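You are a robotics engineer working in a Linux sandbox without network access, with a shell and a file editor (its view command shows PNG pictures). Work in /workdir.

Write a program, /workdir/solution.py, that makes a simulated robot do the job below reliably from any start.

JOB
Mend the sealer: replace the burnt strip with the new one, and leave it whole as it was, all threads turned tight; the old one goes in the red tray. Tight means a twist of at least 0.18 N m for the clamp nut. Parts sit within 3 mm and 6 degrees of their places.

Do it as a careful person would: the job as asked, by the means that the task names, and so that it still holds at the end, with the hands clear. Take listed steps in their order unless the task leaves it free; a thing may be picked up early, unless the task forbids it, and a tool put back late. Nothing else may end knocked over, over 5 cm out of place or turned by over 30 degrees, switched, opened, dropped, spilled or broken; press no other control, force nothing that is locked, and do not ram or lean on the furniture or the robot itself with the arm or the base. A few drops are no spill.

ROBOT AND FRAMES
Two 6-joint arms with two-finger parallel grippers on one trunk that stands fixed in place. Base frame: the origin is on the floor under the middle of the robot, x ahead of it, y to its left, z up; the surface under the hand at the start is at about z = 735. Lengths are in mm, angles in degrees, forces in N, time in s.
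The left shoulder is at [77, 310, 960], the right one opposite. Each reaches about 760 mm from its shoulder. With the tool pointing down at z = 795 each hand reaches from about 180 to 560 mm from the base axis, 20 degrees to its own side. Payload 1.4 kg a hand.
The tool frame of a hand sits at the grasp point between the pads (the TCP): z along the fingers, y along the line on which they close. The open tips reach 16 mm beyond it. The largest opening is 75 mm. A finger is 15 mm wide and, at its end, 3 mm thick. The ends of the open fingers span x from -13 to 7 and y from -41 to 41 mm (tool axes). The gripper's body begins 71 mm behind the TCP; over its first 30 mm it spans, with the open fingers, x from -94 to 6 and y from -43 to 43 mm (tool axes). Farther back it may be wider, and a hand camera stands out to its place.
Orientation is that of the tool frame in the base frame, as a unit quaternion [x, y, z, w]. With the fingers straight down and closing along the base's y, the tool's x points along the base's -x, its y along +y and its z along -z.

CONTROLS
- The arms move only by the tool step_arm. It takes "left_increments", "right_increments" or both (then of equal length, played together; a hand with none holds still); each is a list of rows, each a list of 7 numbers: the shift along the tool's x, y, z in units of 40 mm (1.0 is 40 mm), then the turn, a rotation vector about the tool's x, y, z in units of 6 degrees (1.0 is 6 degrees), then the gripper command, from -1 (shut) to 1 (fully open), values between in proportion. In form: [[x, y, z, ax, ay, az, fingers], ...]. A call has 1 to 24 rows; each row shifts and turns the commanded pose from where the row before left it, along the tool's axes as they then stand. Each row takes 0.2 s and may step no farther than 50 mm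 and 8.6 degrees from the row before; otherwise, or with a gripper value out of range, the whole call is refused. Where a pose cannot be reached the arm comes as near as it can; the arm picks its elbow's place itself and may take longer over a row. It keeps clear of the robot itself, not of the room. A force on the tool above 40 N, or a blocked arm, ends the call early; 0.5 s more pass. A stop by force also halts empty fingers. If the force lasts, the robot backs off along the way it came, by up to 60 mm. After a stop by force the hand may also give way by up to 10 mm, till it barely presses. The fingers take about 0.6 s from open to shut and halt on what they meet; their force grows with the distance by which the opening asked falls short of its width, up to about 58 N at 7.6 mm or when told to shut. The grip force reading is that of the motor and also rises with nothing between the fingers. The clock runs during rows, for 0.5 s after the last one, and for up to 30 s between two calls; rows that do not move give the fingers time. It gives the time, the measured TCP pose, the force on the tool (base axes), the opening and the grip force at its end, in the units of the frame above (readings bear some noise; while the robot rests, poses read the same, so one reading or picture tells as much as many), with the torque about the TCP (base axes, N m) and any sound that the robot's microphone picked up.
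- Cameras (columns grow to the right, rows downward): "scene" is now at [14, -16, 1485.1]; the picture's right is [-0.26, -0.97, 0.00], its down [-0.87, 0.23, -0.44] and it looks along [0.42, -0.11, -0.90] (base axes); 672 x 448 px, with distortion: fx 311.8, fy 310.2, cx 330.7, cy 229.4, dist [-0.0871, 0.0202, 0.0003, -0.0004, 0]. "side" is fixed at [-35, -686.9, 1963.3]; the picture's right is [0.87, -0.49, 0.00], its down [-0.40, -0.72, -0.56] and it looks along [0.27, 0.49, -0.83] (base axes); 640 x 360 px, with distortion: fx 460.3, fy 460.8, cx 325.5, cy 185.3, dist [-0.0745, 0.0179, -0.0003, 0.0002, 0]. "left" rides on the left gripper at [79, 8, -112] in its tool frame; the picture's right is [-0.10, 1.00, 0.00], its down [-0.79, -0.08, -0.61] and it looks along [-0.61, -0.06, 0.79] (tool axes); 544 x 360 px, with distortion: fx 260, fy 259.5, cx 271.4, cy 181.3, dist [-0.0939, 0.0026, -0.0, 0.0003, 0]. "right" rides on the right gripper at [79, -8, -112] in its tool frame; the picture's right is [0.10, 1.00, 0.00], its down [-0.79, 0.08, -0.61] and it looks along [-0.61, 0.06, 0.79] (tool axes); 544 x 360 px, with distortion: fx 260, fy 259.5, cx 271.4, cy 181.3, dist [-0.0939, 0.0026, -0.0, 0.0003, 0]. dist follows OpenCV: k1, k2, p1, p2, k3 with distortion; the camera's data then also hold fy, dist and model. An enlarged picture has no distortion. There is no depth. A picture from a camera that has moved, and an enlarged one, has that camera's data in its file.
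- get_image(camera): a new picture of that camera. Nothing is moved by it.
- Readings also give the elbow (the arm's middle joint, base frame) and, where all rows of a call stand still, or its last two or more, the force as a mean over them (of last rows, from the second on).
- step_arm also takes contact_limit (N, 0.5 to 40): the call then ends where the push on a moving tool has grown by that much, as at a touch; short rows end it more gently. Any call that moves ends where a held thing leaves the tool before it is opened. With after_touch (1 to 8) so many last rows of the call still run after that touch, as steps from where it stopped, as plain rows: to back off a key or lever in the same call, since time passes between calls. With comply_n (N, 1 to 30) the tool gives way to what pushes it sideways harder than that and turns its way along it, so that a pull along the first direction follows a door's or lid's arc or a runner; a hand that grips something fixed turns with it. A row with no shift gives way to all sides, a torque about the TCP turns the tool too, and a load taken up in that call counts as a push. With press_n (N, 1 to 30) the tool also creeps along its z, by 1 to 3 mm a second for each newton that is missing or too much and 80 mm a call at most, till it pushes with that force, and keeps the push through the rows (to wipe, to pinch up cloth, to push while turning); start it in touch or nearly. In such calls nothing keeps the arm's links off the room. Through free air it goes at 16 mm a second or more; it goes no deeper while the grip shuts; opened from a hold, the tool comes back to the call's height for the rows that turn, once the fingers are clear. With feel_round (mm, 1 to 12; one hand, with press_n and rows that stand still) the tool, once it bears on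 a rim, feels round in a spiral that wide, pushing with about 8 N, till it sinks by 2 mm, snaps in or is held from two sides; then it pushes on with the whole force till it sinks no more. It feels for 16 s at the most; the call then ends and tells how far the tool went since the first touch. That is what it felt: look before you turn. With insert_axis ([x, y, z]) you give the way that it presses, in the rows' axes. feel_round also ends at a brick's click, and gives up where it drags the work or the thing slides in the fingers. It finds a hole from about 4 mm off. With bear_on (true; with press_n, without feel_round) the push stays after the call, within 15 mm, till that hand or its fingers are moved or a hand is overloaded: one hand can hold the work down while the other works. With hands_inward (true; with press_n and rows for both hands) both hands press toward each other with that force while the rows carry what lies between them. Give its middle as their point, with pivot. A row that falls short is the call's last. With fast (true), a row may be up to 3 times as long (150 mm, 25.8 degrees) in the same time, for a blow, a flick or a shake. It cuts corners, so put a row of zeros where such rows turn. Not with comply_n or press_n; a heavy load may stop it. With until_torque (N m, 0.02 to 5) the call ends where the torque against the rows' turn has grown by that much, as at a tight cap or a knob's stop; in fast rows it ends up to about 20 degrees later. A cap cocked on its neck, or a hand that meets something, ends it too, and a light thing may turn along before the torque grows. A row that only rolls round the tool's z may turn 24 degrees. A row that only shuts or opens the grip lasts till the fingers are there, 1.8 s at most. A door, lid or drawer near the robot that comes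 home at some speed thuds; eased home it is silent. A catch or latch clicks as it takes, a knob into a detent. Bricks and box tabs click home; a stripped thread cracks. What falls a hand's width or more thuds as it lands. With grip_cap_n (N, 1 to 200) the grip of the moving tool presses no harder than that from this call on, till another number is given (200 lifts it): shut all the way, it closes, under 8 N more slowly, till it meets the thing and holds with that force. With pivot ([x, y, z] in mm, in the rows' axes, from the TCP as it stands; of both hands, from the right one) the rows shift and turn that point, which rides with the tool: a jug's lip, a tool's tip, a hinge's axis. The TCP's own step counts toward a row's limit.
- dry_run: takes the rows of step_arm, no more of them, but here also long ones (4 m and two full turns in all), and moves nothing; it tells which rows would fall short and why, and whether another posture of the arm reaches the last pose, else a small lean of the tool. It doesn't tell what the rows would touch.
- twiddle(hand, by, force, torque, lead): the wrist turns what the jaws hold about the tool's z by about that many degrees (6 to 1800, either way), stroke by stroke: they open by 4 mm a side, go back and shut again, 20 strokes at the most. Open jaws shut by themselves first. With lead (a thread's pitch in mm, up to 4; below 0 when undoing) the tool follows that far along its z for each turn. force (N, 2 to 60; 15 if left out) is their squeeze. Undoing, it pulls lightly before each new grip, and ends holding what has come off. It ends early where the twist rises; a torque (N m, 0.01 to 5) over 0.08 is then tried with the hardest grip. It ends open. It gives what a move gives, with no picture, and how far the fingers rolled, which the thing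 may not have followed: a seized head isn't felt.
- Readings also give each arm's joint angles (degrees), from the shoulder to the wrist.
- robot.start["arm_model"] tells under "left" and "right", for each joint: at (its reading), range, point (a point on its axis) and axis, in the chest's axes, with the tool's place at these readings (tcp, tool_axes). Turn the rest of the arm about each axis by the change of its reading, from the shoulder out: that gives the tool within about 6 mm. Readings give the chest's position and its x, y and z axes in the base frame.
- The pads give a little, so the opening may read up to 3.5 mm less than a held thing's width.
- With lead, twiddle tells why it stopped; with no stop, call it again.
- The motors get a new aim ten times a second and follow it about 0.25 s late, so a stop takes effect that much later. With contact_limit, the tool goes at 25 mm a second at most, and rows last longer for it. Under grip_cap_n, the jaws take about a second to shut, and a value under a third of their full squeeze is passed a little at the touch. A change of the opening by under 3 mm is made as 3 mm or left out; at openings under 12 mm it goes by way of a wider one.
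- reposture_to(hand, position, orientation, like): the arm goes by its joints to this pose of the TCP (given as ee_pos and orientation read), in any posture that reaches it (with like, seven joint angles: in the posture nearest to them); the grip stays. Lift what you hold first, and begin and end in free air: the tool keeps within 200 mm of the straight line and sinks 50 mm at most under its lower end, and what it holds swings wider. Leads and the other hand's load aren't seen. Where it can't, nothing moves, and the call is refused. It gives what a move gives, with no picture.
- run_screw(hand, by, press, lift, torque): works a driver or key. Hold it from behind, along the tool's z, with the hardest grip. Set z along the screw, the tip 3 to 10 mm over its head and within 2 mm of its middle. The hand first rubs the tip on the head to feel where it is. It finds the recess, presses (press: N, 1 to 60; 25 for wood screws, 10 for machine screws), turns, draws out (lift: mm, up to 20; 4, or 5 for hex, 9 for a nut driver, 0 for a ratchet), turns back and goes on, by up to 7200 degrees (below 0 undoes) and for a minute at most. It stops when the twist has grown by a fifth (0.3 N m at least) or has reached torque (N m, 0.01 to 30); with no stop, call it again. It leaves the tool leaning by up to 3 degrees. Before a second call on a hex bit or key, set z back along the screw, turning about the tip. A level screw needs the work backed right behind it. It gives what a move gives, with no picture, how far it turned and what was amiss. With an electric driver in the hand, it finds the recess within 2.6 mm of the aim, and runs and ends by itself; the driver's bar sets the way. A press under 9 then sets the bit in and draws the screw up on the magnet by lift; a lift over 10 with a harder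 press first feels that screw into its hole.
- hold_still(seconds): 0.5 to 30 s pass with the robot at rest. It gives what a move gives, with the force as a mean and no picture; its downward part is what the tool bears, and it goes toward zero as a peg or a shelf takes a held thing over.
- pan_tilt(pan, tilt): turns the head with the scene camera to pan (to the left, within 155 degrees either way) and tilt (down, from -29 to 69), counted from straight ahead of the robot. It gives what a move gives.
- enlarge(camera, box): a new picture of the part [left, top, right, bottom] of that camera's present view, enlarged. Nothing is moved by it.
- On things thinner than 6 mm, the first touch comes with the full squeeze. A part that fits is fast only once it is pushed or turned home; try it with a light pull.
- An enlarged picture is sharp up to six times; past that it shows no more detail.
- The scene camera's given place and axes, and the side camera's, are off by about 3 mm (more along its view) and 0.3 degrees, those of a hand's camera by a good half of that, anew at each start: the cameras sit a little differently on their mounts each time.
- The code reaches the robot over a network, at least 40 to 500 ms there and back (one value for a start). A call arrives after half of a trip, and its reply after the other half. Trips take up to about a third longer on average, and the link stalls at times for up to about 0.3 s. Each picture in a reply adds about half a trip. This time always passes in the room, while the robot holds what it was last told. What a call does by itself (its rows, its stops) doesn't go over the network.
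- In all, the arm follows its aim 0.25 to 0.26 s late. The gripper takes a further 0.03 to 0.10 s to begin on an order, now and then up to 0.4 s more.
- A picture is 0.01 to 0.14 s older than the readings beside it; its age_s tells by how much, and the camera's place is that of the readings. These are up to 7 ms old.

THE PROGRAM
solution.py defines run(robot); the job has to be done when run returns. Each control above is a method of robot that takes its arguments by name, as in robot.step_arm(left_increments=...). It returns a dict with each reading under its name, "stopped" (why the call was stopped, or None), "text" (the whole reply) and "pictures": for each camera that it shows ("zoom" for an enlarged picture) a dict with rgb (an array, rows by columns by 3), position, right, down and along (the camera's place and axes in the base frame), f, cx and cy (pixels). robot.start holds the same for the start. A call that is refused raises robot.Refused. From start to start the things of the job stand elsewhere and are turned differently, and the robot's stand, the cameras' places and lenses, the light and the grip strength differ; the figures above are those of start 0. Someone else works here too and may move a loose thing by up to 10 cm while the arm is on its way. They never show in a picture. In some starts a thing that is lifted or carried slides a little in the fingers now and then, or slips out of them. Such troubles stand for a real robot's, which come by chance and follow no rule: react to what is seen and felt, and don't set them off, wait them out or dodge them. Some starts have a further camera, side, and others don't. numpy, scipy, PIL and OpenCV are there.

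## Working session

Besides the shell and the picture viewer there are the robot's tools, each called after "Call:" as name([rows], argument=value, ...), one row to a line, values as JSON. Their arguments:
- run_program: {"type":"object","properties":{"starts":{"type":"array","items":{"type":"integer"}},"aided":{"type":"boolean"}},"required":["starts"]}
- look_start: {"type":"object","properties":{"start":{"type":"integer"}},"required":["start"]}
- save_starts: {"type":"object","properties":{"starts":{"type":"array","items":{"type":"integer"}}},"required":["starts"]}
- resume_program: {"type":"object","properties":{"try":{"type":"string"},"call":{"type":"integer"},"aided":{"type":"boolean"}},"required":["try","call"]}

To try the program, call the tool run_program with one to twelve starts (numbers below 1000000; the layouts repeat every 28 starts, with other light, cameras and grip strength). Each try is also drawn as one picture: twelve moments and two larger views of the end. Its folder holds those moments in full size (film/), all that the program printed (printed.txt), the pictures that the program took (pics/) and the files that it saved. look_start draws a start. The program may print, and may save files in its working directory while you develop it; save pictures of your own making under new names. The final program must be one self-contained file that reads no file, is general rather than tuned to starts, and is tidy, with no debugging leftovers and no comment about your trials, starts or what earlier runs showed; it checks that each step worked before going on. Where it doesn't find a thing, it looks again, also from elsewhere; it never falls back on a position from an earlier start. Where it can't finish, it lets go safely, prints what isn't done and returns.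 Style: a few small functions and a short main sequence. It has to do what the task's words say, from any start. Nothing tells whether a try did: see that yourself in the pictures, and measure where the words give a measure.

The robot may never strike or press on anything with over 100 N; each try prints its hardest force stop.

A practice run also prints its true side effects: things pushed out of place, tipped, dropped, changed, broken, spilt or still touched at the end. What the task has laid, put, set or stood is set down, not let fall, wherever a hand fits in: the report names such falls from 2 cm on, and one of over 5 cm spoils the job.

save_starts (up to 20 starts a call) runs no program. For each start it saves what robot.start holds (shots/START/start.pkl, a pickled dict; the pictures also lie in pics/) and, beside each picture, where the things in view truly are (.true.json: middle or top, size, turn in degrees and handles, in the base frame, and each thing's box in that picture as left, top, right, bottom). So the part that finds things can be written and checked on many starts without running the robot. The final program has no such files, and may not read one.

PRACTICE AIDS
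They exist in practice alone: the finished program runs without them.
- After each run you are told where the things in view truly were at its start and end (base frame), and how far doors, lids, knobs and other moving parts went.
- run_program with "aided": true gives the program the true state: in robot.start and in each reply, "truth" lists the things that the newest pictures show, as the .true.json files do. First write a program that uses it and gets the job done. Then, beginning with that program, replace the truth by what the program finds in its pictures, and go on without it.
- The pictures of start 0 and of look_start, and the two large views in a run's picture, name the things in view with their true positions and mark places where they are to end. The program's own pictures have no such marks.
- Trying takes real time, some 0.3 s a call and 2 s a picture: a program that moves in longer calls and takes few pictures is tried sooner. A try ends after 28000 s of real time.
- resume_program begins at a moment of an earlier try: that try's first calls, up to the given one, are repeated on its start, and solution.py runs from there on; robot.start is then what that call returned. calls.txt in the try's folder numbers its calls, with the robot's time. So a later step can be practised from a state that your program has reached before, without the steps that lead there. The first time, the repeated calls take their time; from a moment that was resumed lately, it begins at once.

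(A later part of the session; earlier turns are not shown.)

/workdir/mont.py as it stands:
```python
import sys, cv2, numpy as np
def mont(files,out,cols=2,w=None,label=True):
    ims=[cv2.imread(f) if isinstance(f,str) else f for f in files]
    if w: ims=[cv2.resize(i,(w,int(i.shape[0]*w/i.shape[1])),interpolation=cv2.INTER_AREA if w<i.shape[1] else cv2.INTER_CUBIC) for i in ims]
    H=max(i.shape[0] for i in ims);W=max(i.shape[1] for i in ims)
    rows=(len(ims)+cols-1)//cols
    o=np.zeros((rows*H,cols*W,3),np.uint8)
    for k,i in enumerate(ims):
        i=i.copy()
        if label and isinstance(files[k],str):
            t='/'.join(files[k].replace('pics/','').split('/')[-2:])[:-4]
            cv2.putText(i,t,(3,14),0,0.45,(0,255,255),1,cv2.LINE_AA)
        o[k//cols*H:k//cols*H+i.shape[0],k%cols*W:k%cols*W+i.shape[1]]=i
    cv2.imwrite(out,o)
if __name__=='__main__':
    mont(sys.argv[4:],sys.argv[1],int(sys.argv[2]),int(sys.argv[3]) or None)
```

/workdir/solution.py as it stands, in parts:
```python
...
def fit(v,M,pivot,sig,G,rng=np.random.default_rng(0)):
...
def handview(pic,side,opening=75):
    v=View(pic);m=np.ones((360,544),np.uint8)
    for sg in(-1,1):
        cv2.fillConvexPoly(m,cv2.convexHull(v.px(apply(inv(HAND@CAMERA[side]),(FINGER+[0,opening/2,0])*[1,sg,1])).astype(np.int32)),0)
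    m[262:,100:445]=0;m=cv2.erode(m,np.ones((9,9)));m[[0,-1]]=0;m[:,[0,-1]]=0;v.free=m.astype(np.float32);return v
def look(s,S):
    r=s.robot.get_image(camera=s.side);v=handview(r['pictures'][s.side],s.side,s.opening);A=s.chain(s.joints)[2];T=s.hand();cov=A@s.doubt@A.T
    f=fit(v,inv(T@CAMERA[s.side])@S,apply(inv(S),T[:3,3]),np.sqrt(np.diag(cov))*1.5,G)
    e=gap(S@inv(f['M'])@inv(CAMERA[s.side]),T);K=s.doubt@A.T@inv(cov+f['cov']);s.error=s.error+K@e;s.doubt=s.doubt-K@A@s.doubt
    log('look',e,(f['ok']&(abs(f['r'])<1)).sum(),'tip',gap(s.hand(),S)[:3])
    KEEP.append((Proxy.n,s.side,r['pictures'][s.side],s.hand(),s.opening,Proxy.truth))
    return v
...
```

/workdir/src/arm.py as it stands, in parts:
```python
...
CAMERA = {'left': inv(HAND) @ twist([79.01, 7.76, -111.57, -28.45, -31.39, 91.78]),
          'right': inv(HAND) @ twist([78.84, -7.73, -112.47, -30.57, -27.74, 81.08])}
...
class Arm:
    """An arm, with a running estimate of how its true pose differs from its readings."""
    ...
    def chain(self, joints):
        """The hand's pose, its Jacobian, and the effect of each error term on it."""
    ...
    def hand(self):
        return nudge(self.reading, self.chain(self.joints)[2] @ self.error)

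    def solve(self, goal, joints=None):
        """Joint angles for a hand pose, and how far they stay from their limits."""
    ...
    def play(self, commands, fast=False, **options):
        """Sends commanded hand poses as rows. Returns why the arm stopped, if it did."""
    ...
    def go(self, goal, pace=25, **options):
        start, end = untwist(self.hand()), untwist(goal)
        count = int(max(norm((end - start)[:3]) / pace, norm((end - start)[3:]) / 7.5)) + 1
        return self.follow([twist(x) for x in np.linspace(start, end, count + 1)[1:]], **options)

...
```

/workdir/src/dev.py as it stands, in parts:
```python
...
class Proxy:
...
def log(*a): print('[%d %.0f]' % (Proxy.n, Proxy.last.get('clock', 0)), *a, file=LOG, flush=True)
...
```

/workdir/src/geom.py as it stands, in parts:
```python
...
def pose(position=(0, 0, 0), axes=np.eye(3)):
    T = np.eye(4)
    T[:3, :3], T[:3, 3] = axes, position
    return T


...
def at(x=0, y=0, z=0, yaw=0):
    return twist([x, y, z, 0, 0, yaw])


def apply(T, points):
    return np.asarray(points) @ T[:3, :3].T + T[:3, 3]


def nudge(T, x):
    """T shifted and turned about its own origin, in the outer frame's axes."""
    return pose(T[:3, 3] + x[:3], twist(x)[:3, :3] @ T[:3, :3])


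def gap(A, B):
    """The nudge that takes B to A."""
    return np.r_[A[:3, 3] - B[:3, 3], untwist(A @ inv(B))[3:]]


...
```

Call:
resume_program(try="014_start0", call=136, aided=true)

```text
start 0: the program ran to its end; ended at 503 s after 178 calls; force stops 0; side effects: none; picture: runs/015_start0/film.png
truly, at the start (base frame, mm): new strip middle [310.0, -320.0, 759.0], turned -90.0 degrees; strip cover middle [445.0, -50.0, 811.0], turned -90.0 degrees; clamp collar middle [445.0, 70.0, 813.0], turned -90.0 degrees; clamp collar middle [445.0, -170.0, 813.0], turned -90.0 degrees; clamp nut middle [445.0, 70.0, 826.0], turned -90.0 degrees; clamp nut middle [445.0, -170.0, 826.0], turned -90.0 degrees; red tray top [415.0, 280.0, 750.0], turned -90.0 degrees; scrap tray middle [415.0, 280.0, 759.0], turned -90.0 degrees
truly, at the end (base frame, mm): new strip middle [310.0, -320.0, 759.0], turned -90.0 degrees; strip cover middle [334.0, -50.0, 753.0], turned -90.0 degrees; clamp collar middle [394.0, 148.0, 751.0], turned -4.0 degrees; clamp collar middle [416.0, -279.0, 751.0], turned -89.0 degrees; clamp nut middle [331.0, 150.0, 753.0], turned -109.0 degrees; clamp nut middle [427.0, -349.0, 753.0], turned -14.0 degrees; burnt strip middle [445.0, -50.0, 809.0], turned -90.0 degrees; red tray top [415.0, 280.0, 750.0], turned -90.0 degrees; scrap tray middle [415.0, 280.0, 759.0], turned -90.0 degrees; green work board middle [395.0, -50.0, 744.0], turned -90.0 degrees; bag sealer middle [462.0, -50.0, 810.0], turned -90.0 degrees
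```

```bash
cd /workdir; cut -c1-230 runs/015_start0/log.txt | grep -v "back\|turned\|grip" | cut -c1-200 | tail -72; ls runs/015_start0;  python3 mont.py tmp/a.png 3 520 $(ls runs/015_start0/pics/*.png | tail -24 | head -12);  python3 mont.py tmp/b.png 3 520 $(ls runs/015_start0/pics/*.png | tail -12)
```

```text
[189 330]    settle 0 [-1.15  0.77  0.15 -0.19  0.1   0.08]
[192 337] pull tip [ -0.05 121.    24.74] lag [ 1.94 -2.77 13.86 -0.45 -0.71  0.12] F [-4.7  5.4 -7.4] M [ 0.15  0.24 -0.07] open 25.6
[195 342]    settle 0 [-0.09 -0.11 -0.1   0.03 -0.17  0.05]
[198 350] pull tip [ -0.4  119.81  25.25] lag [ 2.   -1.97 13.65 -0.65 -0.47  0.13] F [-6.7  6.3 -7.9] M [-0.09  0.   -0.08] open 26.0
[201 355]    settle 0 [ 1.06  0.06 -0.74 -0.1   0.01  0.02]
[204 362] look [ 0.99  0.82  0.16 -0.32 -0.01  0.01] 102 tip [  1.58 121.46  25.2 ]
[204 362] [('clamp nut', [445.0, 70.0, 831.0], -3.0, 0), ('clamp nut', [427.0, -349.0, 753.0], -14.0, 0)]
[205 363] pull tip [  0.52 121.07  26.04] lag [ 0.8  -3.84 13.37 -0.83 -0.72 -0.2 ] F [-6.7  6.7 -7. ] M [-0.13 -0.14 -0.05] open 25.6
[208 368]    settle 0 [0.09 0.98 0.03 0.04 0.26 0.2 ]
[211 376] pull tip [  1.15 122.85  25.38] lag [ 0.07 -5.58 14.51 -1.15 -0.63 -0.26] F [-8.5  7.8 -6.5] M [-0.08 -0.1  -0.04] open 25.6
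[214 381]    settle 0 [ 0.57 -0.35 -0.99  0.1   0.16  0.06]
[217 388] pull tip [  0.77 121.76  27.26] lag [ 1.04 -3.68 13.11 -0.8  -0.57 -0.05] F [-8.1  5.8 -7.5] M [-0.01 -0.01 -0.07] open 26.0
[221 394]    settle 1 [ 0.97 -0.47 -0.14 -0.1  -0.3   0.15]
[224 402] pull tip [  0.72 121.48  27.06] lag [ 0.58 -4.22 13.79 -0.85 -0.74 -0.11] F [-1.8  3.8 -5.2] M [-0.01  0.06  0.02] open 25.6
[227 407]    settle 0 [ 0.19  0.45  0.34 -0.05  0.11 -0.27]
[230 414] look [ 0.59  0.45 -0.1   0.21 -0.07  0.23] 102 tip [  1.97 122.61  27.09]
[230 414] [('clamp nut', [445.0, 70.0, 833.0], -39.0, 1), ('clamp nut', [427.0, -349.0, 753.0], -14.0, 0)]
[231 415] pull tip [  2.41 121.45  35.1 ] lag [-1.43 -4.08  6.28 -0.62 -0.17 -0.45] F [ 7.6 -4.7 -0.4] M [0.04 0.01 0.04] open 25.6
[232 415] look [-0.19  0.13 -0.37  0.12  0.04  0.2 ] 111 tip [  2.19 121.54  34.79]
[232 415] [('clamp nut', [445.0, 69.0, 840.0], -39.0, 1), ('clamp nut', [427.0, -349.0, 753.0], -14.0, 0)]
[233 415] zoom
[236 419] look [-1.93 -2.27  0.73 -0.1  -0.02 -0.53] 261 tip [ -2.75 116.59  55.19]
[237 419] zoom
[237 419] [('clamp nut', [439.0, 67.0, 860.0], -110.0, 1), ('clamp nut', [427.0, -349.0, 753.0], -14.0, 0)]
[241 425] down [-1.   -0.16  1.68  0.09 -0.01 -0.05] [-4.   1.5  9.7]
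[245 428] zoom
[248 432] look [ 1.26  1.85  0.76 -0.03 -0.07  0.28] 262 tip [  0.77 121.52  60.3 ]
[249 432] zoom
[251 435] look [-0.96 -0.76 -0.82 -0.32 -0.21  0.12] 189 tip [  0.45 119.57  43.77]
[253 437]    settle 2 [ 0.26  0.14  0.86  0.08 -0.16  0.37]
[254 439]    settle 1 [ 0.65 -0.3  -1.04  0.08  0.08 -0.01]
[255 439] look [ 0.1  -0.1  -0.04 -0.32 -0.09 -0.05] 154 tip [ -0.53 120.16   9.08]
[256 439] zoom
[258 441] zoom
[259 444] collar tip [ -0.16 119.47  45.91] lag [ 2.2  -0.65  9.83 -0.46 -1.08  0.08] F [-0.9  0.6 -3.5] M [-0.03 -0.03 -0.03] open 25.2
[260 444] look [ 0.43  1.8  -0.83  0.07  0.04  0.15] 133 tip [  0.27 121.2   45.15]
[261 444] zoom
[261 444] [('clamp collar', [445.0, 70.0, 853.0], -94.0, 1), ('clamp collar', [416.0, -279.0, 751.0], -89.0, 0)]
[265 452] down [-0.01 -0.19  0.26 -0.09  0.14  0.24] [-2.   1.2  6.8]
[269 455] zoom
[271 459] CHECKPOINT collarleft call 271
[273 462] look [-1.39  2.74  7.63  0.84 -2.7   0.27] 245 tip [ -32.2  -117.1   123.03]
[275 465] look [-0.07 -2.62 -7.17 -0.34 -0.26 -0.39] 199 tip [  1.23 -68.45  66.78]
[276 465] zoom
[279 468]    settle 3 [ 0.22 -0.63 -0.79 -0.08  0.09 -0.07]
[280 468] look [-0.59 -0.82  0.19  0.   -0.2   0.05] 182 tip [ -0.78 -65.03  30.95]
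[281 470]    settle 1 [-0.62 -0.43 -0.2  -0.07  0.09 -0.15]
[282 470] look [-0.25 -0.19  0.26  0.02 -0.09 -0.05] 142 tip [  0.38 -64.7    5.43]
[283 470] zoom
[285 475] cover tip [ -2.03 -65.77  39.27] lag [ 4.48  1.73 11.11  0.7  -1.75  0.26] F [-0.3  0.4 -3.1] M [-0.01  0.    0.01] open 24.6
[286 475] look [-0.47  0.24 -0.46  0.11  0.13  0.  ] 114 tip [ -2.54 -65.65  38.9 ]
[286 475] [('strip cover', [444.0, -51.0, 845.0], -90.0, 1)]
[287 475] zoom
[291 482] down [-0.21  1.17  0.96  0.22  0.07 -0.2 ] [-1.2 -0.3  8.4]
[295 485] zoom
[296 486] CHECKPOINT cover call 296
[298 488] look [-0.01  1.32  0.4  -0.14 -0.16  0.24] 108 tip [  0.84 -46.22  46.35]
[299 488] zoom
[299 488] [{'name': 'new strip', 'centre': [310.0, -320.0, 759.0], 'size': [192.0, 14.0, 10.0], 'yaw': -90.0, 'tilt': 0, 'foot_top_z': [754.0, 764.0]}, {'name': 'strip cover', 'centre': [334.0, -50.0,
[301 490] look [ 0.08  0.2   0.24  0.02 -0.01  0.06] 92 tip [ -0.36 -45.75  15.67]
[302 490] zoom
[302 490] [{'name': 'new strip', 'centre': [310.0, -320.0, 759.0], 'size': [192.0, 14.0, 10.0], 'yaw': -90.0, 'tilt': 0, 'foot_top_z': [754.0, 764.0]}, {'name': 'strip cover', 'centre': [334.0, -50.0,
[304 493] look [-1.67  3.12  0.22  0.08  0.15  0.15] 153 tip [ -0.28 -91.81  23.12]
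[305 493] zoom
[305 493] [{'name': 'new strip', 'centre': [310.0, -320.0, 759.0], 'size': [192.0, 14.0, 10.0], 'yaw': -90.0, 'tilt': 0, 'foot_top_z': [754.0, 764.0]}, {'name': 'strip cover', 'centre': [334.0, -50.0,
[307 495] look [-0.07 -2.31 -0.09 -0.06  0.05 -0.25] 74 tip [ -1.45 -94.77  14.18]
[308 495] zoom
[308 495] [{'name': 'new strip', 'centre': [310.0, -320.0, 759.0], 'size': [192.0, 14.0, 10.0], 'yaw': -90.0, 'tilt': 0, 'foot_top_z': [754.0, 764.0]}, {'name': 'strip cover', 'centre': [334.0, -50.0,
[310 497] look [ 0.92  1.25  0.29 -0.12 -0.05 -0.13] 151 tip [ -9.25 -18.19  58.92]
[311 497] zoom
[311 497] [{'name': 'new strip', 'centre': [310.0, -320.0, 759.0], 'size': [192.0, 14.0, 10.0], 'yaw': -90.0, 'tilt': 0, 'foot_top_z': [754.0, 764.0]}, {'name': 'strip cover', 'centre': [334.0, -50.0,
[314 503] CHECKPOINT open call 314
calls.txt
ck_collarleft.pkl
ck_cover.pkl
ck_open.pkl
film
film.png
keep.pkl
log.txt
pics
printed.txt
solution.py
```

View /workdir/tmp/a.png

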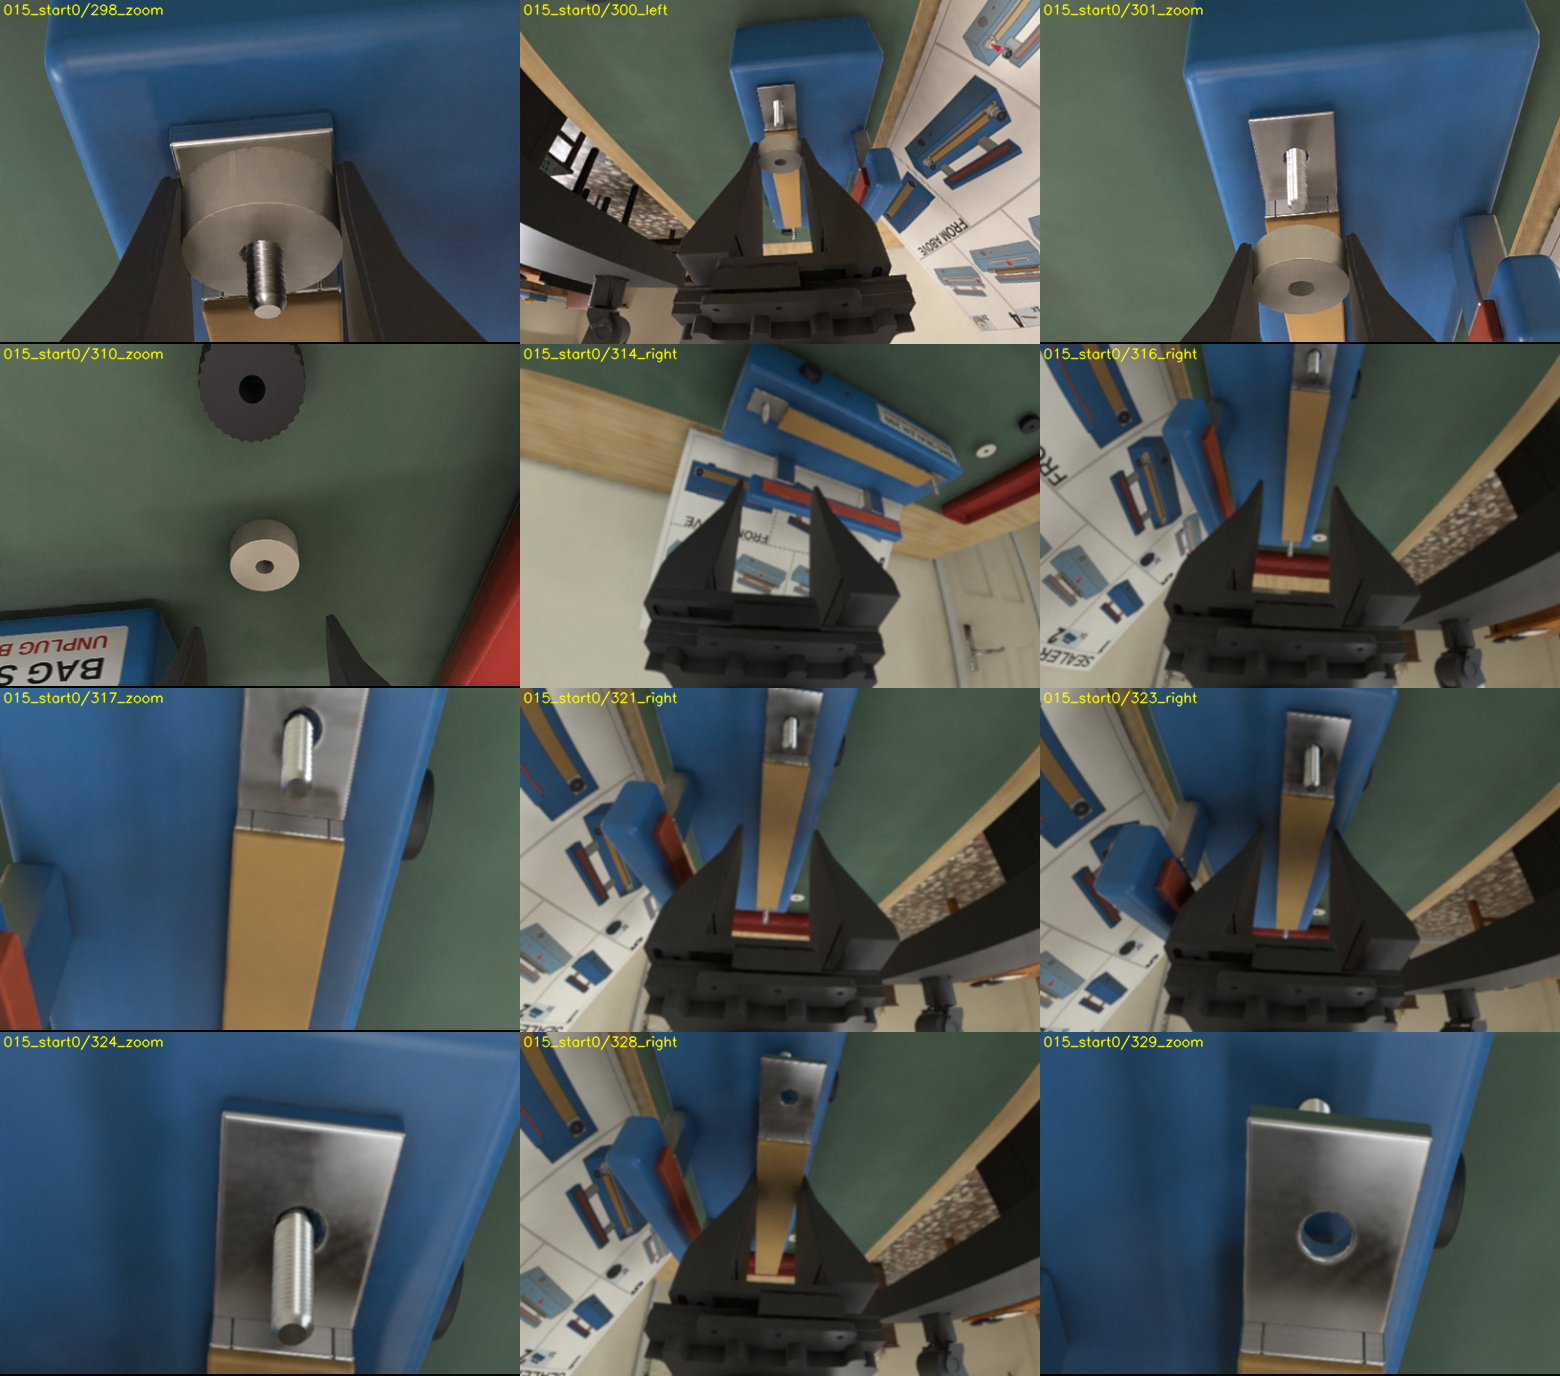

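View /workdir/tmp/b.png

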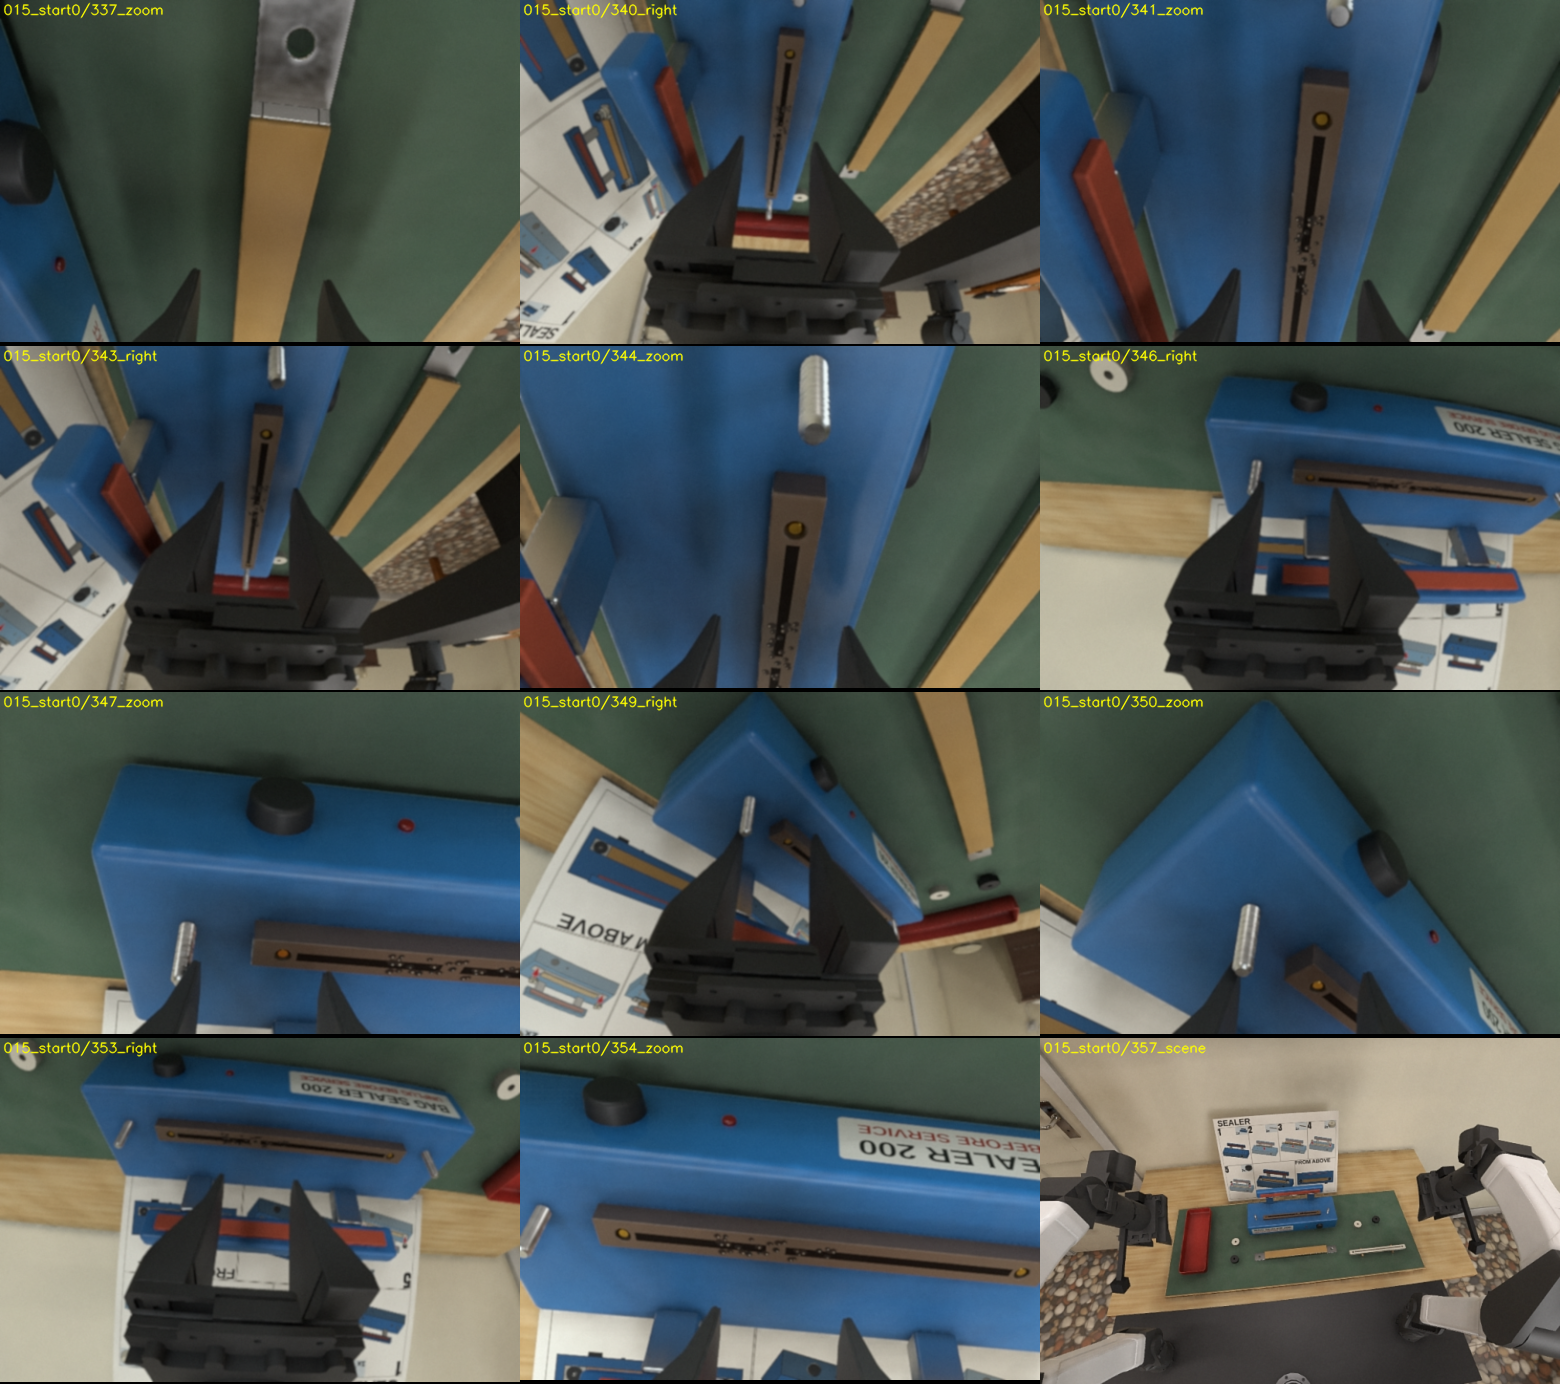

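```bash
cd /workdir && cp exp.py old/exp_teardown.py
cat > exp.py <<'EOF'
def run(robot):
    robot=Proxy(robot)
    c=np.array([t for t in robot.start['truth'] if t['name']=='strip cover'][0]['centre']);S=pose([c[0],c[1],804]);D=[]
    A=Arm(robot,'right');N=S@at(0,-120);A.gape=30
    A.go(N@at(-30,0,110,20));look(A,S);A.go(N@at(0,0,55,40));look(A,S);c0=A.command;J=A.chain(A.joints)[1]
    for amp in [0,.5,1,1.5,2,1.6,1.3,1,.7,.4,0,-.5,-1,-.6,-.3,0,.3,.6,1]:
        A.play([nudge(c0,J@(np.array([.7,1.2,-1,1.2,1,1.3])*amp))]*2)
        r=robot.get_image(camera='right');v=handview(r['pictures']['right'],'right',A.opening);T=A.hand()
        f=fit(v,inv(T@CAMERA['right'])@S,apply(inv(S),T[:3,3]),[3,3,3,1,1,1],G)
        D.append((A.reading,S@inv(f['M'])@inv(CAMERA['right']),T))
        log(amp,'motor',np.linalg.solve(J,gap(A.reading,D[0][0])),'link-motor',np.linalg.solve(J,gap(D[-1][1],T)),'tip',gap(D[-1][1],T))
EOF
cat src/geom.py src/dev.py src/arm.py src/oldvis.py exp.py > solution.py
```

```text
(no output)
```

Call:
run_program(starts=[0,1,2,4,6,7,8,9,10,12,21,27], aided=true)

```text
start 0: the program ran to its end; ended at 29 s after 42 calls; force stops 0; side effects: none; picture: runs/016_start0/film.png
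truly, at the start (base frame, mm): new strip middle [310.0, -320.0, 759.0], turned -90.0 degrees; strip cover middle [445.0, -50.0, 811.0], turned -90.0 degrees; clamp collar middle [445.0, 70.0, 813.0], turned -90.0 degrees; clamp collar middle [445.0, -170.0, 813.0], turned -90.0 degrees; clamp nut middle [445.0, 70.0, 826.0], turned -90.0 degrees; clamp nut middle [445.0, -170.0, 826.0], turned -90.0 degrees; red tray top [415.0, 280.0, 750.0], turned -90.0 degrees; scrap tray middle [415.0, 280.0, 759.0], turned -90.0 degrees
truly, at the end (base frame, mm): new strip middle [310.0, -320.0, 759.0], turned -90.0 degrees; strip cover middle [445.0, -50.0, 811.0], turned -90.0 degrees; clamp collar middle [445.0, 70.0, 813.0], turned -90.0 degrees; clamp collar middle [445.0, -170.0, 813.0], turned -90.0 degrees; clamp nut middle [445.0, 70.0, 826.0], turned -90.0 degrees; clamp nut middle [445.0, -170.0, 826.0], turned -90.0 degrees; red tray top [415.0, 280.0, 750.0], turned -90.0 degrees; bag sealer middle [462.0, -50.0, 810.0], turned -90.0 degrees; green work board middle [395.0, -50.0, 744.0], turned -90.0 degrees; sealer leaflet middle [673.0, -29.0, 868.0], turned -90.0 degrees; scrap tray middle [415.0, 280.0, 759.0], turned -90.0 degrees

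start 1: the program ran to its end; ended at 33 s after 42 calls; force stops 0; side effects: none; picture: runs/016_start1/film.png
truly, at the start (base frame, mm): new strip middle [260.0, -220.0, 759.0], turned -90.0 degrees; strip cover middle [395.0, 50.0, 811.0], turned -90.0 degrees; clamp collar middle [395.0, 170.0, 813.0], turned -90.0 degrees; clamp collar middle [395.0, -70.0, 813.0], turned -90.0 degrees; clamp nut middle [395.0, 170.0, 826.0], turned -90.0 degrees; clamp nut middle [395.0, -70.0, 826.0], turned -90.0 degrees; red tray top [365.0, 380.0, 750.0], turned -90.0 degrees; bag sealer middle [412.0, 50.0, 810.0], turned -90.0 degrees; scrap tray middle [365.0, 380.0, 759.0], turned -90.0 degrees; green work board middle [345.0, 50.0, 744.0], turned -90.0 degrees; sealer leaflet middle [627.0, -7.0, 868.0], turned -90.0 degrees
truly, at the end (base frame, mm): new strip middle [260.0, -220.0, 759.0], turned -90.0 degrees; strip cover middle [395.0, 50.0, 811.0], turned -90.0 degrees; clamp collar middle [395.0, 170.0, 813.0], turned -90.0 degrees; clamp collar middle [395.0, -70.0, 813.0], turned -90.0 degrees; clamp nut middle [395.0, 170.0, 826.0], turned -90.0 degrees; clamp nut middle [395.0, -70.0, 826.0], turned -90.0 degrees; red tray top [365.0, 380.0, 750.0], turned -90.0 degrees; bag sealer middle [412.0, 50.0, 810.0], turned -90.0 degrees; green work board middle [345.0, 50.0, 744.0], turned -90.0 degrees; sealer leaflet middle [627.0, -7.0, 868.0], turned -90.0 degrees; scrap tray middle [365.0, 380.0, 759.0], turned -90.0 degrees

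start 2: the program ran to its end; ended at 32 s after 42 calls; force stops 0; side effects: none; picture: runs/016_start2/film.png
truly, at the start (base frame, mm): new strip middle [360.0, -320.0, 759.0], turned -90.0 degrees; strip cover middle [495.0, -50.0, 811.0], turned -90.0 degrees; clamp collar middle [495.0, 70.0, 813.0], turned -90.0 degrees; clamp collar middle [495.0, -170.0, 813.0], turned -90.0 degrees; clamp nut middle [495.0, 70.0, 826.0], turned -90.0 degrees; clamp nut middle [495.0, -170.0, 826.0], turned -90.0 degrees; red tray top [465.0, 280.0, 750.0], turned -90.0 degrees; scrap tray middle [465.0, 280.0, 759.0], turned -90.0 degrees
truly, at the end (base frame, mm): new strip middle [360.0, -320.0, 759.0], turned -90.0 degrees; strip cover middle [495.0, -50.0, 811.0], turned -90.0 degrees; clamp collar middle [495.0, 70.0, 813.0], turned -90.0 degrees; clamp collar middle [495.0, -170.0, 813.0], turned -90.0 degrees; clamp nut middle [495.0, 70.0, 826.0], turned -90.0 degrees; clamp nut middle [495.0, -170.0, 826.0], turned -90.0 degrees; red tray top [465.0, 280.0, 750.0], turned -90.0 degrees; bag sealer middle [512.0, -50.0, 810.0], turned -90.0 degrees; green work board middle [445.0, -50.0, 744.0], turned -90.0 degrees; sealer leaflet middle [724.0, 2.0, 868.0], turned -89.0 degrees; scrap tray middle [465.0, 280.0, 759.0], turned -90.0 degrees

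start 4: the program ran to its end; ended at 30 s after 42 calls; force stops 0; side effects: none; picture: runs/016_start4/film.png
truly, at the start (base frame, mm): new strip middle [310.0, -420.0, 759.0], turned -90.0 degrees; strip cover middle [445.0, -150.0, 811.0], turned -90.0 degrees; clamp collar middle [445.0, -30.0, 813.0], turned -90.0 degrees; clamp collar middle [445.0, -270.0, 813.0], turned -90.0 degrees; clamp nut middle [445.0, -30.0, 826.0], turned -90.0 degrees; clamp nut middle [445.0, -270.0, 826.0], turned -90.0 degrees; red tray top [415.0, 180.0, 750.0], turned -90.0 degrees; green work board middle [395.0, -150.0, 744.0], turned -90.0 degrees; bag sealer middle [462.0, -150.0, 810.0], turned -90.0 degrees; scrap tray middle [415.0, 180.0, 759.0], turned -90.0 degrees; sealer leaflet middle [670.0, -150.0, 868.0], turned -90.0 degrees
truly, at the end (base frame, mm): new strip middle [310.0, -420.0, 759.0], turned -90.0 degrees; strip cover middle [445.0, -150.0, 811.0], turned -90.0 degrees; clamp collar middle [445.0, -30.0, 813.0], turned -90.0 degrees; clamp collar middle [445.0, -270.0, 813.0], turned -90.0 degrees; clamp nut middle [445.0, -30.0, 826.0], turned -90.0 degrees; clamp nut middle [445.0, -270.0, 826.0], turned -90.0 degrees; red tray top [415.0, 180.0, 750.0], turned -90.0 degrees; bag sealer middle [462.0, -150.0, 810.0], turned -90.0 degrees; green work board middle [395.0, -150.0, 744.0], turned -90.0 degrees; sealer leaflet middle [670.0, -150.0, 868.0], turned -90.0 degrees; scrap tray middle [415.0, 180.0, 759.0], turned -90.0 degrees

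start 6: the program ran to its end; ended at 32 s after 42 calls; force stops 0; side effects: none; picture: runs/016_start6/film.png
truly, at the start (base frame, mm): new strip middle [360.0, -370.0, 759.0], turned -90.0 degrees; strip cover middle [495.0, -100.0, 811.0], turned -90.0 degrees; clamp collar middle [495.0, 20.0, 813.0], turned -90.0 degrees; clamp collar middle [495.0, -220.0, 813.0], turned -90.0 degrees; clamp nut middle [495.0, 20.0, 826.0], turned -90.0 degrees; clamp nut middle [495.0, -220.0, 826.0], turned -90.0 degrees; red tray top [465.0, 230.0, 750.0], turned -90.0 degrees; green work board middle [445.0, -100.0, 744.0], turned -90.0 degrees; bag sealer middle [512.0, -100.0, 810.0], turned -90.0 degrees; scrap tray middle [465.0, 230.0, 759.0], turned -90.0 degrees
truly, at the end (base frame, mm): new strip middle [360.0, -370.0, 759.0], turned -90.0 degrees; strip cover middle [495.0, -100.0, 811.0], turned -90.0 degrees; clamp collar middle [495.0, 20.0, 813.0], turned -90.0 degrees; clamp collar middle [495.0, -220.0, 813.0], turned -90.0 degrees; clamp nut middle [495.0, 20.0, 826.0], turned -90.0 degrees; clamp nut middle [495.0, -220.0, 826.0], turned -90.0 degrees; red tray top [465.0, 230.0, 750.0], turned -90.0 degrees; bag sealer middle [512.0, -100.0, 810.0], turned -90.0 degrees; green work board middle [445.0, -100.0, 744.0], turned -90.0 degrees; sealer leaflet middle [720.0, -100.0, 868.0], turned -90.0 degrees; scrap tray middle [465.0, 230.0, 759.0], turned -90.0 degrees

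start 7: the program ran to its end; ended at 30 s after 42 calls; force stops 0; side effects: none; picture: runs/016_start7/film.png
truly, at the start (base frame, mm): new strip middle [260.0, -420.0, 759.0], turned -90.0 degrees; strip cover middle [395.0, -150.0, 811.0], turned -90.0 degrees; clamp collar middle [395.0, -30.0, 813.0], turned -90.0 degrees; clamp collar middle [395.0, -270.0, 813.0], turned -90.0 degrees; clamp nut middle [395.0, -30.0, 826.0], turned -90.0 degrees; clamp nut middle [395.0, -270.0, 826.0], turned -90.0 degrees; red tray top [365.0, 180.0, 750.0], turned -90.0 degrees; bag sealer middle [412.0, -150.0, 810.0], turned -90.0 degrees; green work board middle [345.0, -150.0, 744.0], turned -90.0 degrees; scrap tray middle [365.0, 180.0, 759.0], turned -90.0 degrees; sealer leaflet middle [620.0, -150.0, 868.0], turned -90.0 degrees
truly, at the end (base frame, mm): new strip middle [260.0, -420.0, 759.0], turned -90.0 degrees; strip cover middle [395.0, -150.0, 811.0], turned -90.0 degrees; clamp collar middle [395.0, -30.0, 813.0], turned -90.0 degrees; clamp collar middle [395.0, -270.0, 813.0], turned -90.0 degrees; clamp nut middle [395.0, -30.0, 826.0], turned -90.0 degrees; clamp nut middle [395.0, -270.0, 826.0], turned -90.0 degrees; red tray top [365.0, 180.0, 750.0], turned -90.0 degrees; bag sealer middle [412.0, -150.0, 810.0], turned -90.0 degrees; green work board middle [345.0, -150.0, 744.0], turned -90.0 degrees; sealer leaflet middle [620.0, -150.0, 868.0], turned -90.0 degrees; scrap tray middle [365.0, 180.0, 759.0], turned -90.0 degrees

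start 8: the program ran to its end; ended at 25 s after 42 calls; force stops 0; side effects: none; picture: runs/016_start8/film.png
truly, at the start (base frame, mm): new strip middle [360.0, -270.0, 759.0], turned -90.0 degrees; strip cover middle [495.0, 0.0, 811.0], turned -90.0 degrees; clamp collar middle [495.0, 120.0, 813.0], turned -90.0 degrees; clamp collar middle [495.0, -120.0, 813.0], turned -90.0 degrees; clamp nut middle [495.0, 120.0, 826.0], turned -90.0 degrees; clamp nut middle [495.0, -120.0, 826.0], turned -90.0 degrees; red tray top [465.0, 330.0, 750.0], turned -90.0 degrees; green work board middle [445.0, 0.0, 744.0], turned -90.0 degrees; bag sealer middle [512.0, 0.0, 810.0], turned -90.0 degrees; scrap tray middle [465.0, 330.0, 759.0], turned -90.0 degrees; sealer leaflet middle [720.0, 0.0, 868.0], turned -90.0 degrees
truly, at the end (base frame, mm): new strip middle [360.0, -270.0, 759.0], turned -90.0 degrees; strip cover middle [495.0, 0.0, 811.0], turned -90.0 degrees; clamp collar middle [495.0, 120.0, 813.0], turned -90.0 degrees; clamp collar middle [495.0, -120.0, 813.0], turned -90.0 degrees; clamp nut middle [495.0, 120.0, 826.0], turned -90.0 degrees; clamp nut middle [495.0, -120.0, 826.0], turned -90.0 degrees; red tray top [465.0, 330.0, 750.0], turned -90.0 degrees; bag sealer middle [512.0, 0.0, 810.0], turned -90.0 degrees; green work board middle [445.0, 0.0, 744.0], turned -90.0 degrees; sealer leaflet middle [720.0, 0.0, 868.0], turned -90.0 degrees; scrap tray middle [465.0, 330.0, 759.0], turned -90.0 degrees

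start 9: the program ran to its end; ended at 29 s after 42 calls; force stops 0; side effects: none; picture: runs/016_start9/film.png
truly, at the start (base frame, mm): new strip middle [360.0, -320.0, 759.0], turned -90.0 degrees; strip cover middle [495.0, -50.0, 811.0], turned -90.0 degrees; clamp collar middle [495.0, 70.0, 813.0], turned -90.0 degrees; clamp collar middle [495.0, -170.0, 813.0], turned -90.0 degrees; clamp nut middle [495.0, 70.0, 826.0], turned -90.0 degrees; clamp nut middle [495.0, -170.0, 826.0], turned -90.0 degrees; red tray top [465.0, 280.0, 750.0], turned -90.0 degrees; scrap tray middle [465.0, 280.0, 759.0], turned -90.0 degrees; green work board middle [445.0, -50.0, 744.0], turned -90.0 degrees; bag sealer middle [512.0, -50.0, 810.0], turned -90.0 degrees
truly, at the end (base frame, mm): new strip middle [360.0, -320.0, 759.0], turned -90.0 degrees; strip cover middle [495.0, -50.0, 811.0], turned -90.0 degrees; clamp collar middle [495.0, 70.0, 813.0], turned -90.0 degrees; clamp collar middle [495.0, -170.0, 813.0], turned -90.0 degrees; clamp nut middle [495.0, 70.0, 826.0], turned -90.0 degrees; clamp nut middle [495.0, -170.0, 826.0], turned -90.0 degrees; red tray top [465.0, 280.0, 750.0], turned -90.0 degrees; bag sealer middle [512.0, -50.0, 810.0], turned -90.0 degrees; green work board middle [445.0, -50.0, 744.0], turned -90.0 degrees; sealer leaflet middle [720.0, -50.0, 868.0], turned -90.0 degrees; scrap tray middle [465.0, 280.0, 759.0], turned -90.0 degrees

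start 10: the program ran to its end; ended at 36 s after 42 calls; force stops 0; side effects: none; picture: runs/016_start10/film.png
truly, at the start (base frame, mm): new strip middle [310.0, -320.0, 759.0], turned -90.0 degrees; strip cover middle [445.0, -50.0, 811.0], turned -90.0 degrees; clamp collar middle [445.0, 70.0, 813.0], turned -90.0 degrees; clamp collar middle [445.0, -170.0, 813.0], turned -90.0 degrees; clamp nut middle [445.0, 70.0, 826.0], turned -90.0 degrees; clamp nut middle [445.0, -170.0, 826.0], turned -90.0 degrees; red tray top [415.0, 280.0, 750.0], turned -90.0 degrees; scrap tray middle [415.0, 280.0, 759.0], turned -90.0 degrees
truly, at the end (base frame, mm): new strip middle [310.0, -320.0, 759.0], turned -90.0 degrees; strip cover middle [445.0, -50.0, 811.0], turned -90.0 degrees; clamp collar middle [445.0, 70.0, 813.0], turned -90.0 degrees; clamp collar middle [445.0, -170.0, 813.0], turned -90.0 degrees; clamp nut middle [445.0, 70.0, 826.0], turned -90.0 degrees; clamp nut middle [445.0, -170.0, 826.0], turned -90.0 degrees; red tray top [415.0, 280.0, 750.0], turned -90.0 degrees; bag sealer middle [462.0, -50.0, 810.0], turned -90.0 degrees; green work board middle [395.0, -50.0, 744.0], turned -90.0 degrees; sealer leaflet middle [670.0, -50.0, 868.0], turned -90.0 degrees; scrap tray middle [415.0, 280.0, 759.0], turned -90.0 degrees

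start 12: the program ran to its end; ended at 33 s after 42 calls; force stops 0; side effects: none; picture: runs/016_start12/film.png
truly, at the start (base frame, mm): new strip middle [310.0, -270.0, 759.0], turned -90.0 degrees; strip cover middle [445.0, 0.0, 811.0], turned -90.0 degrees; clamp collar middle [445.0, 120.0, 813.0], turned -90.0 degrees; clamp collar middle [445.0, -120.0, 813.0], turned -90.0 degrees; clamp nut middle [445.0, 120.0, 826.0], turned -90.0 degrees; clamp nut middle [445.0, -120.0, 826.0], turned -90.0 degrees; red tray top [415.0, 330.0, 750.0], turned -90.0 degrees; scrap tray middle [415.0, 330.0, 759.0], turned -90.0 degrees; bag sealer middle [462.0, 0.0, 810.0], turned -90.0 degrees; green work board middle [395.0, 0.0, 744.0], turned -90.0 degrees
truly, at the end (base frame, mm): new strip middle [310.0, -270.0, 759.0], turned -90.0 degrees; strip cover middle [445.0, 0.0, 811.0], turned -90.0 degrees; clamp collar middle [445.0, 120.0, 813.0], turned -90.0 degrees; clamp collar middle [445.0, -120.0, 813.0], turned -90.0 degrees; clamp nut middle [445.0, 120.0, 826.0], turned -90.0 degrees; clamp nut middle [445.0, -120.0, 826.0], turned -90.0 degrees; red tray top [415.0, 330.0, 750.0], turned -90.0 degrees; bag sealer middle [462.0, 0.0, 810.0], turned -90.0 degrees; green work board middle [395.0, 0.0, 744.0], turned -90.0 degrees; sealer leaflet middle [670.0, 0.0, 868.0], turned -90.0 degrees; scrap tray middle [415.0, 330.0, 759.0], turned -90.0 degrees

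start 21: the program ran to its end; ended at 49 s after 42 calls; force stops 0; side effects: none; picture: runs/016_start21/film.png
truly, at the start (base frame, mm): new strip middle [310.0, -320.0, 759.0], turned -90.0 degrees; strip cover middle [445.0, -50.0, 811.0], turned -90.0 degrees; clamp collar middle [445.0, 70.0, 813.0], turned -90.0 degrees; clamp collar middle [445.0, -170.0, 813.0], turned -90.0 degrees; clamp nut middle [445.0, 70.0, 826.0], turned -90.0 degrees; clamp nut middle [445.0, -170.0, 826.0], turned -90.0 degrees; red tray top [415.0, 280.0, 750.0], turned -90.0 degrees; scrap tray middle [415.0, 280.0, 759.0], turned -90.0 degrees
truly, at the end (base frame, mm): new strip middle [310.0, -320.0, 759.0], turned -90.0 degrees; strip cover middle [445.0, -50.0, 811.0], turned -90.0 degrees; clamp collar middle [445.0, 70.0, 813.0], turned -90.0 degrees; clamp collar middle [445.0, -170.0, 813.0], turned -90.0 degrees; clamp nut middle [445.0, 70.0, 826.0], turned -90.0 degrees; clamp nut middle [445.0, -170.0, 826.0], turned -90.0 degrees; red tray top [415.0, 280.0, 750.0], turned -90.0 degrees; bag sealer middle [462.0, -50.0, 810.0], turned -90.0 degrees; green work board middle [395.0, -50.0, 744.0], turned -90.0 degrees; sealer leaflet middle [670.0, -50.0, 868.0], turned -90.0 degrees; scrap tray middle [415.0, 280.0, 759.0], turned -90.0 degrees

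start 27: the program ran to its end; ended at 29 s after 42 calls; force stops 0; side effects: none; picture: runs/016_start27/film.png
truly, at the start (base frame, mm): new strip middle [310.0, -320.0, 759.0], turned -90.0 degrees; strip cover middle [445.0, -50.0, 811.0], turned -90.0 degrees; clamp collar middle [445.0, 70.0, 813.0], turned -90.0 degrees; clamp collar middle [445.0, -170.0, 813.0], turned -90.0 degrees; clamp nut middle [445.0, 70.0, 826.0], turned -90.0 degrees; clamp nut middle [445.0, -170.0, 826.0], turned -90.0 degrees; red tray top [415.0, 280.0, 750.0], turned -90.0 degrees; scrap tray middle [415.0, 280.0, 759.0], turned -90.0 degrees
truly, at the end (base frame, mm): new strip middle [310.0, -320.0, 759.0], turned -90.0 degrees; strip cover middle [445.0, -50.0, 811.0], turned -90.0 degrees; clamp collar middle [445.0, 70.0, 813.0], turned -90.0 degrees; clamp collar middle [445.0, -170.0, 813.0], turned -90.0 degrees; clamp nut middle [445.0, 70.0, 826.0], turned -90.0 degrees; clamp nut middle [445.0, -170.0, 826.0], turned -90.0 degrees; red tray top [415.0, 280.0, 750.0], turned -90.0 degrees; bag sealer middle [462.0, -50.0, 810.0], turned -90.0 degrees; green work board middle [395.0, -50.0, 744.0], turned -90.0 degrees; sealer leaflet middle [670.0, -50.0, 868.0], turned -90.0 degrees; scrap tray middle [415.0, 280.0, 759.0], turned -90.0 degrees
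```

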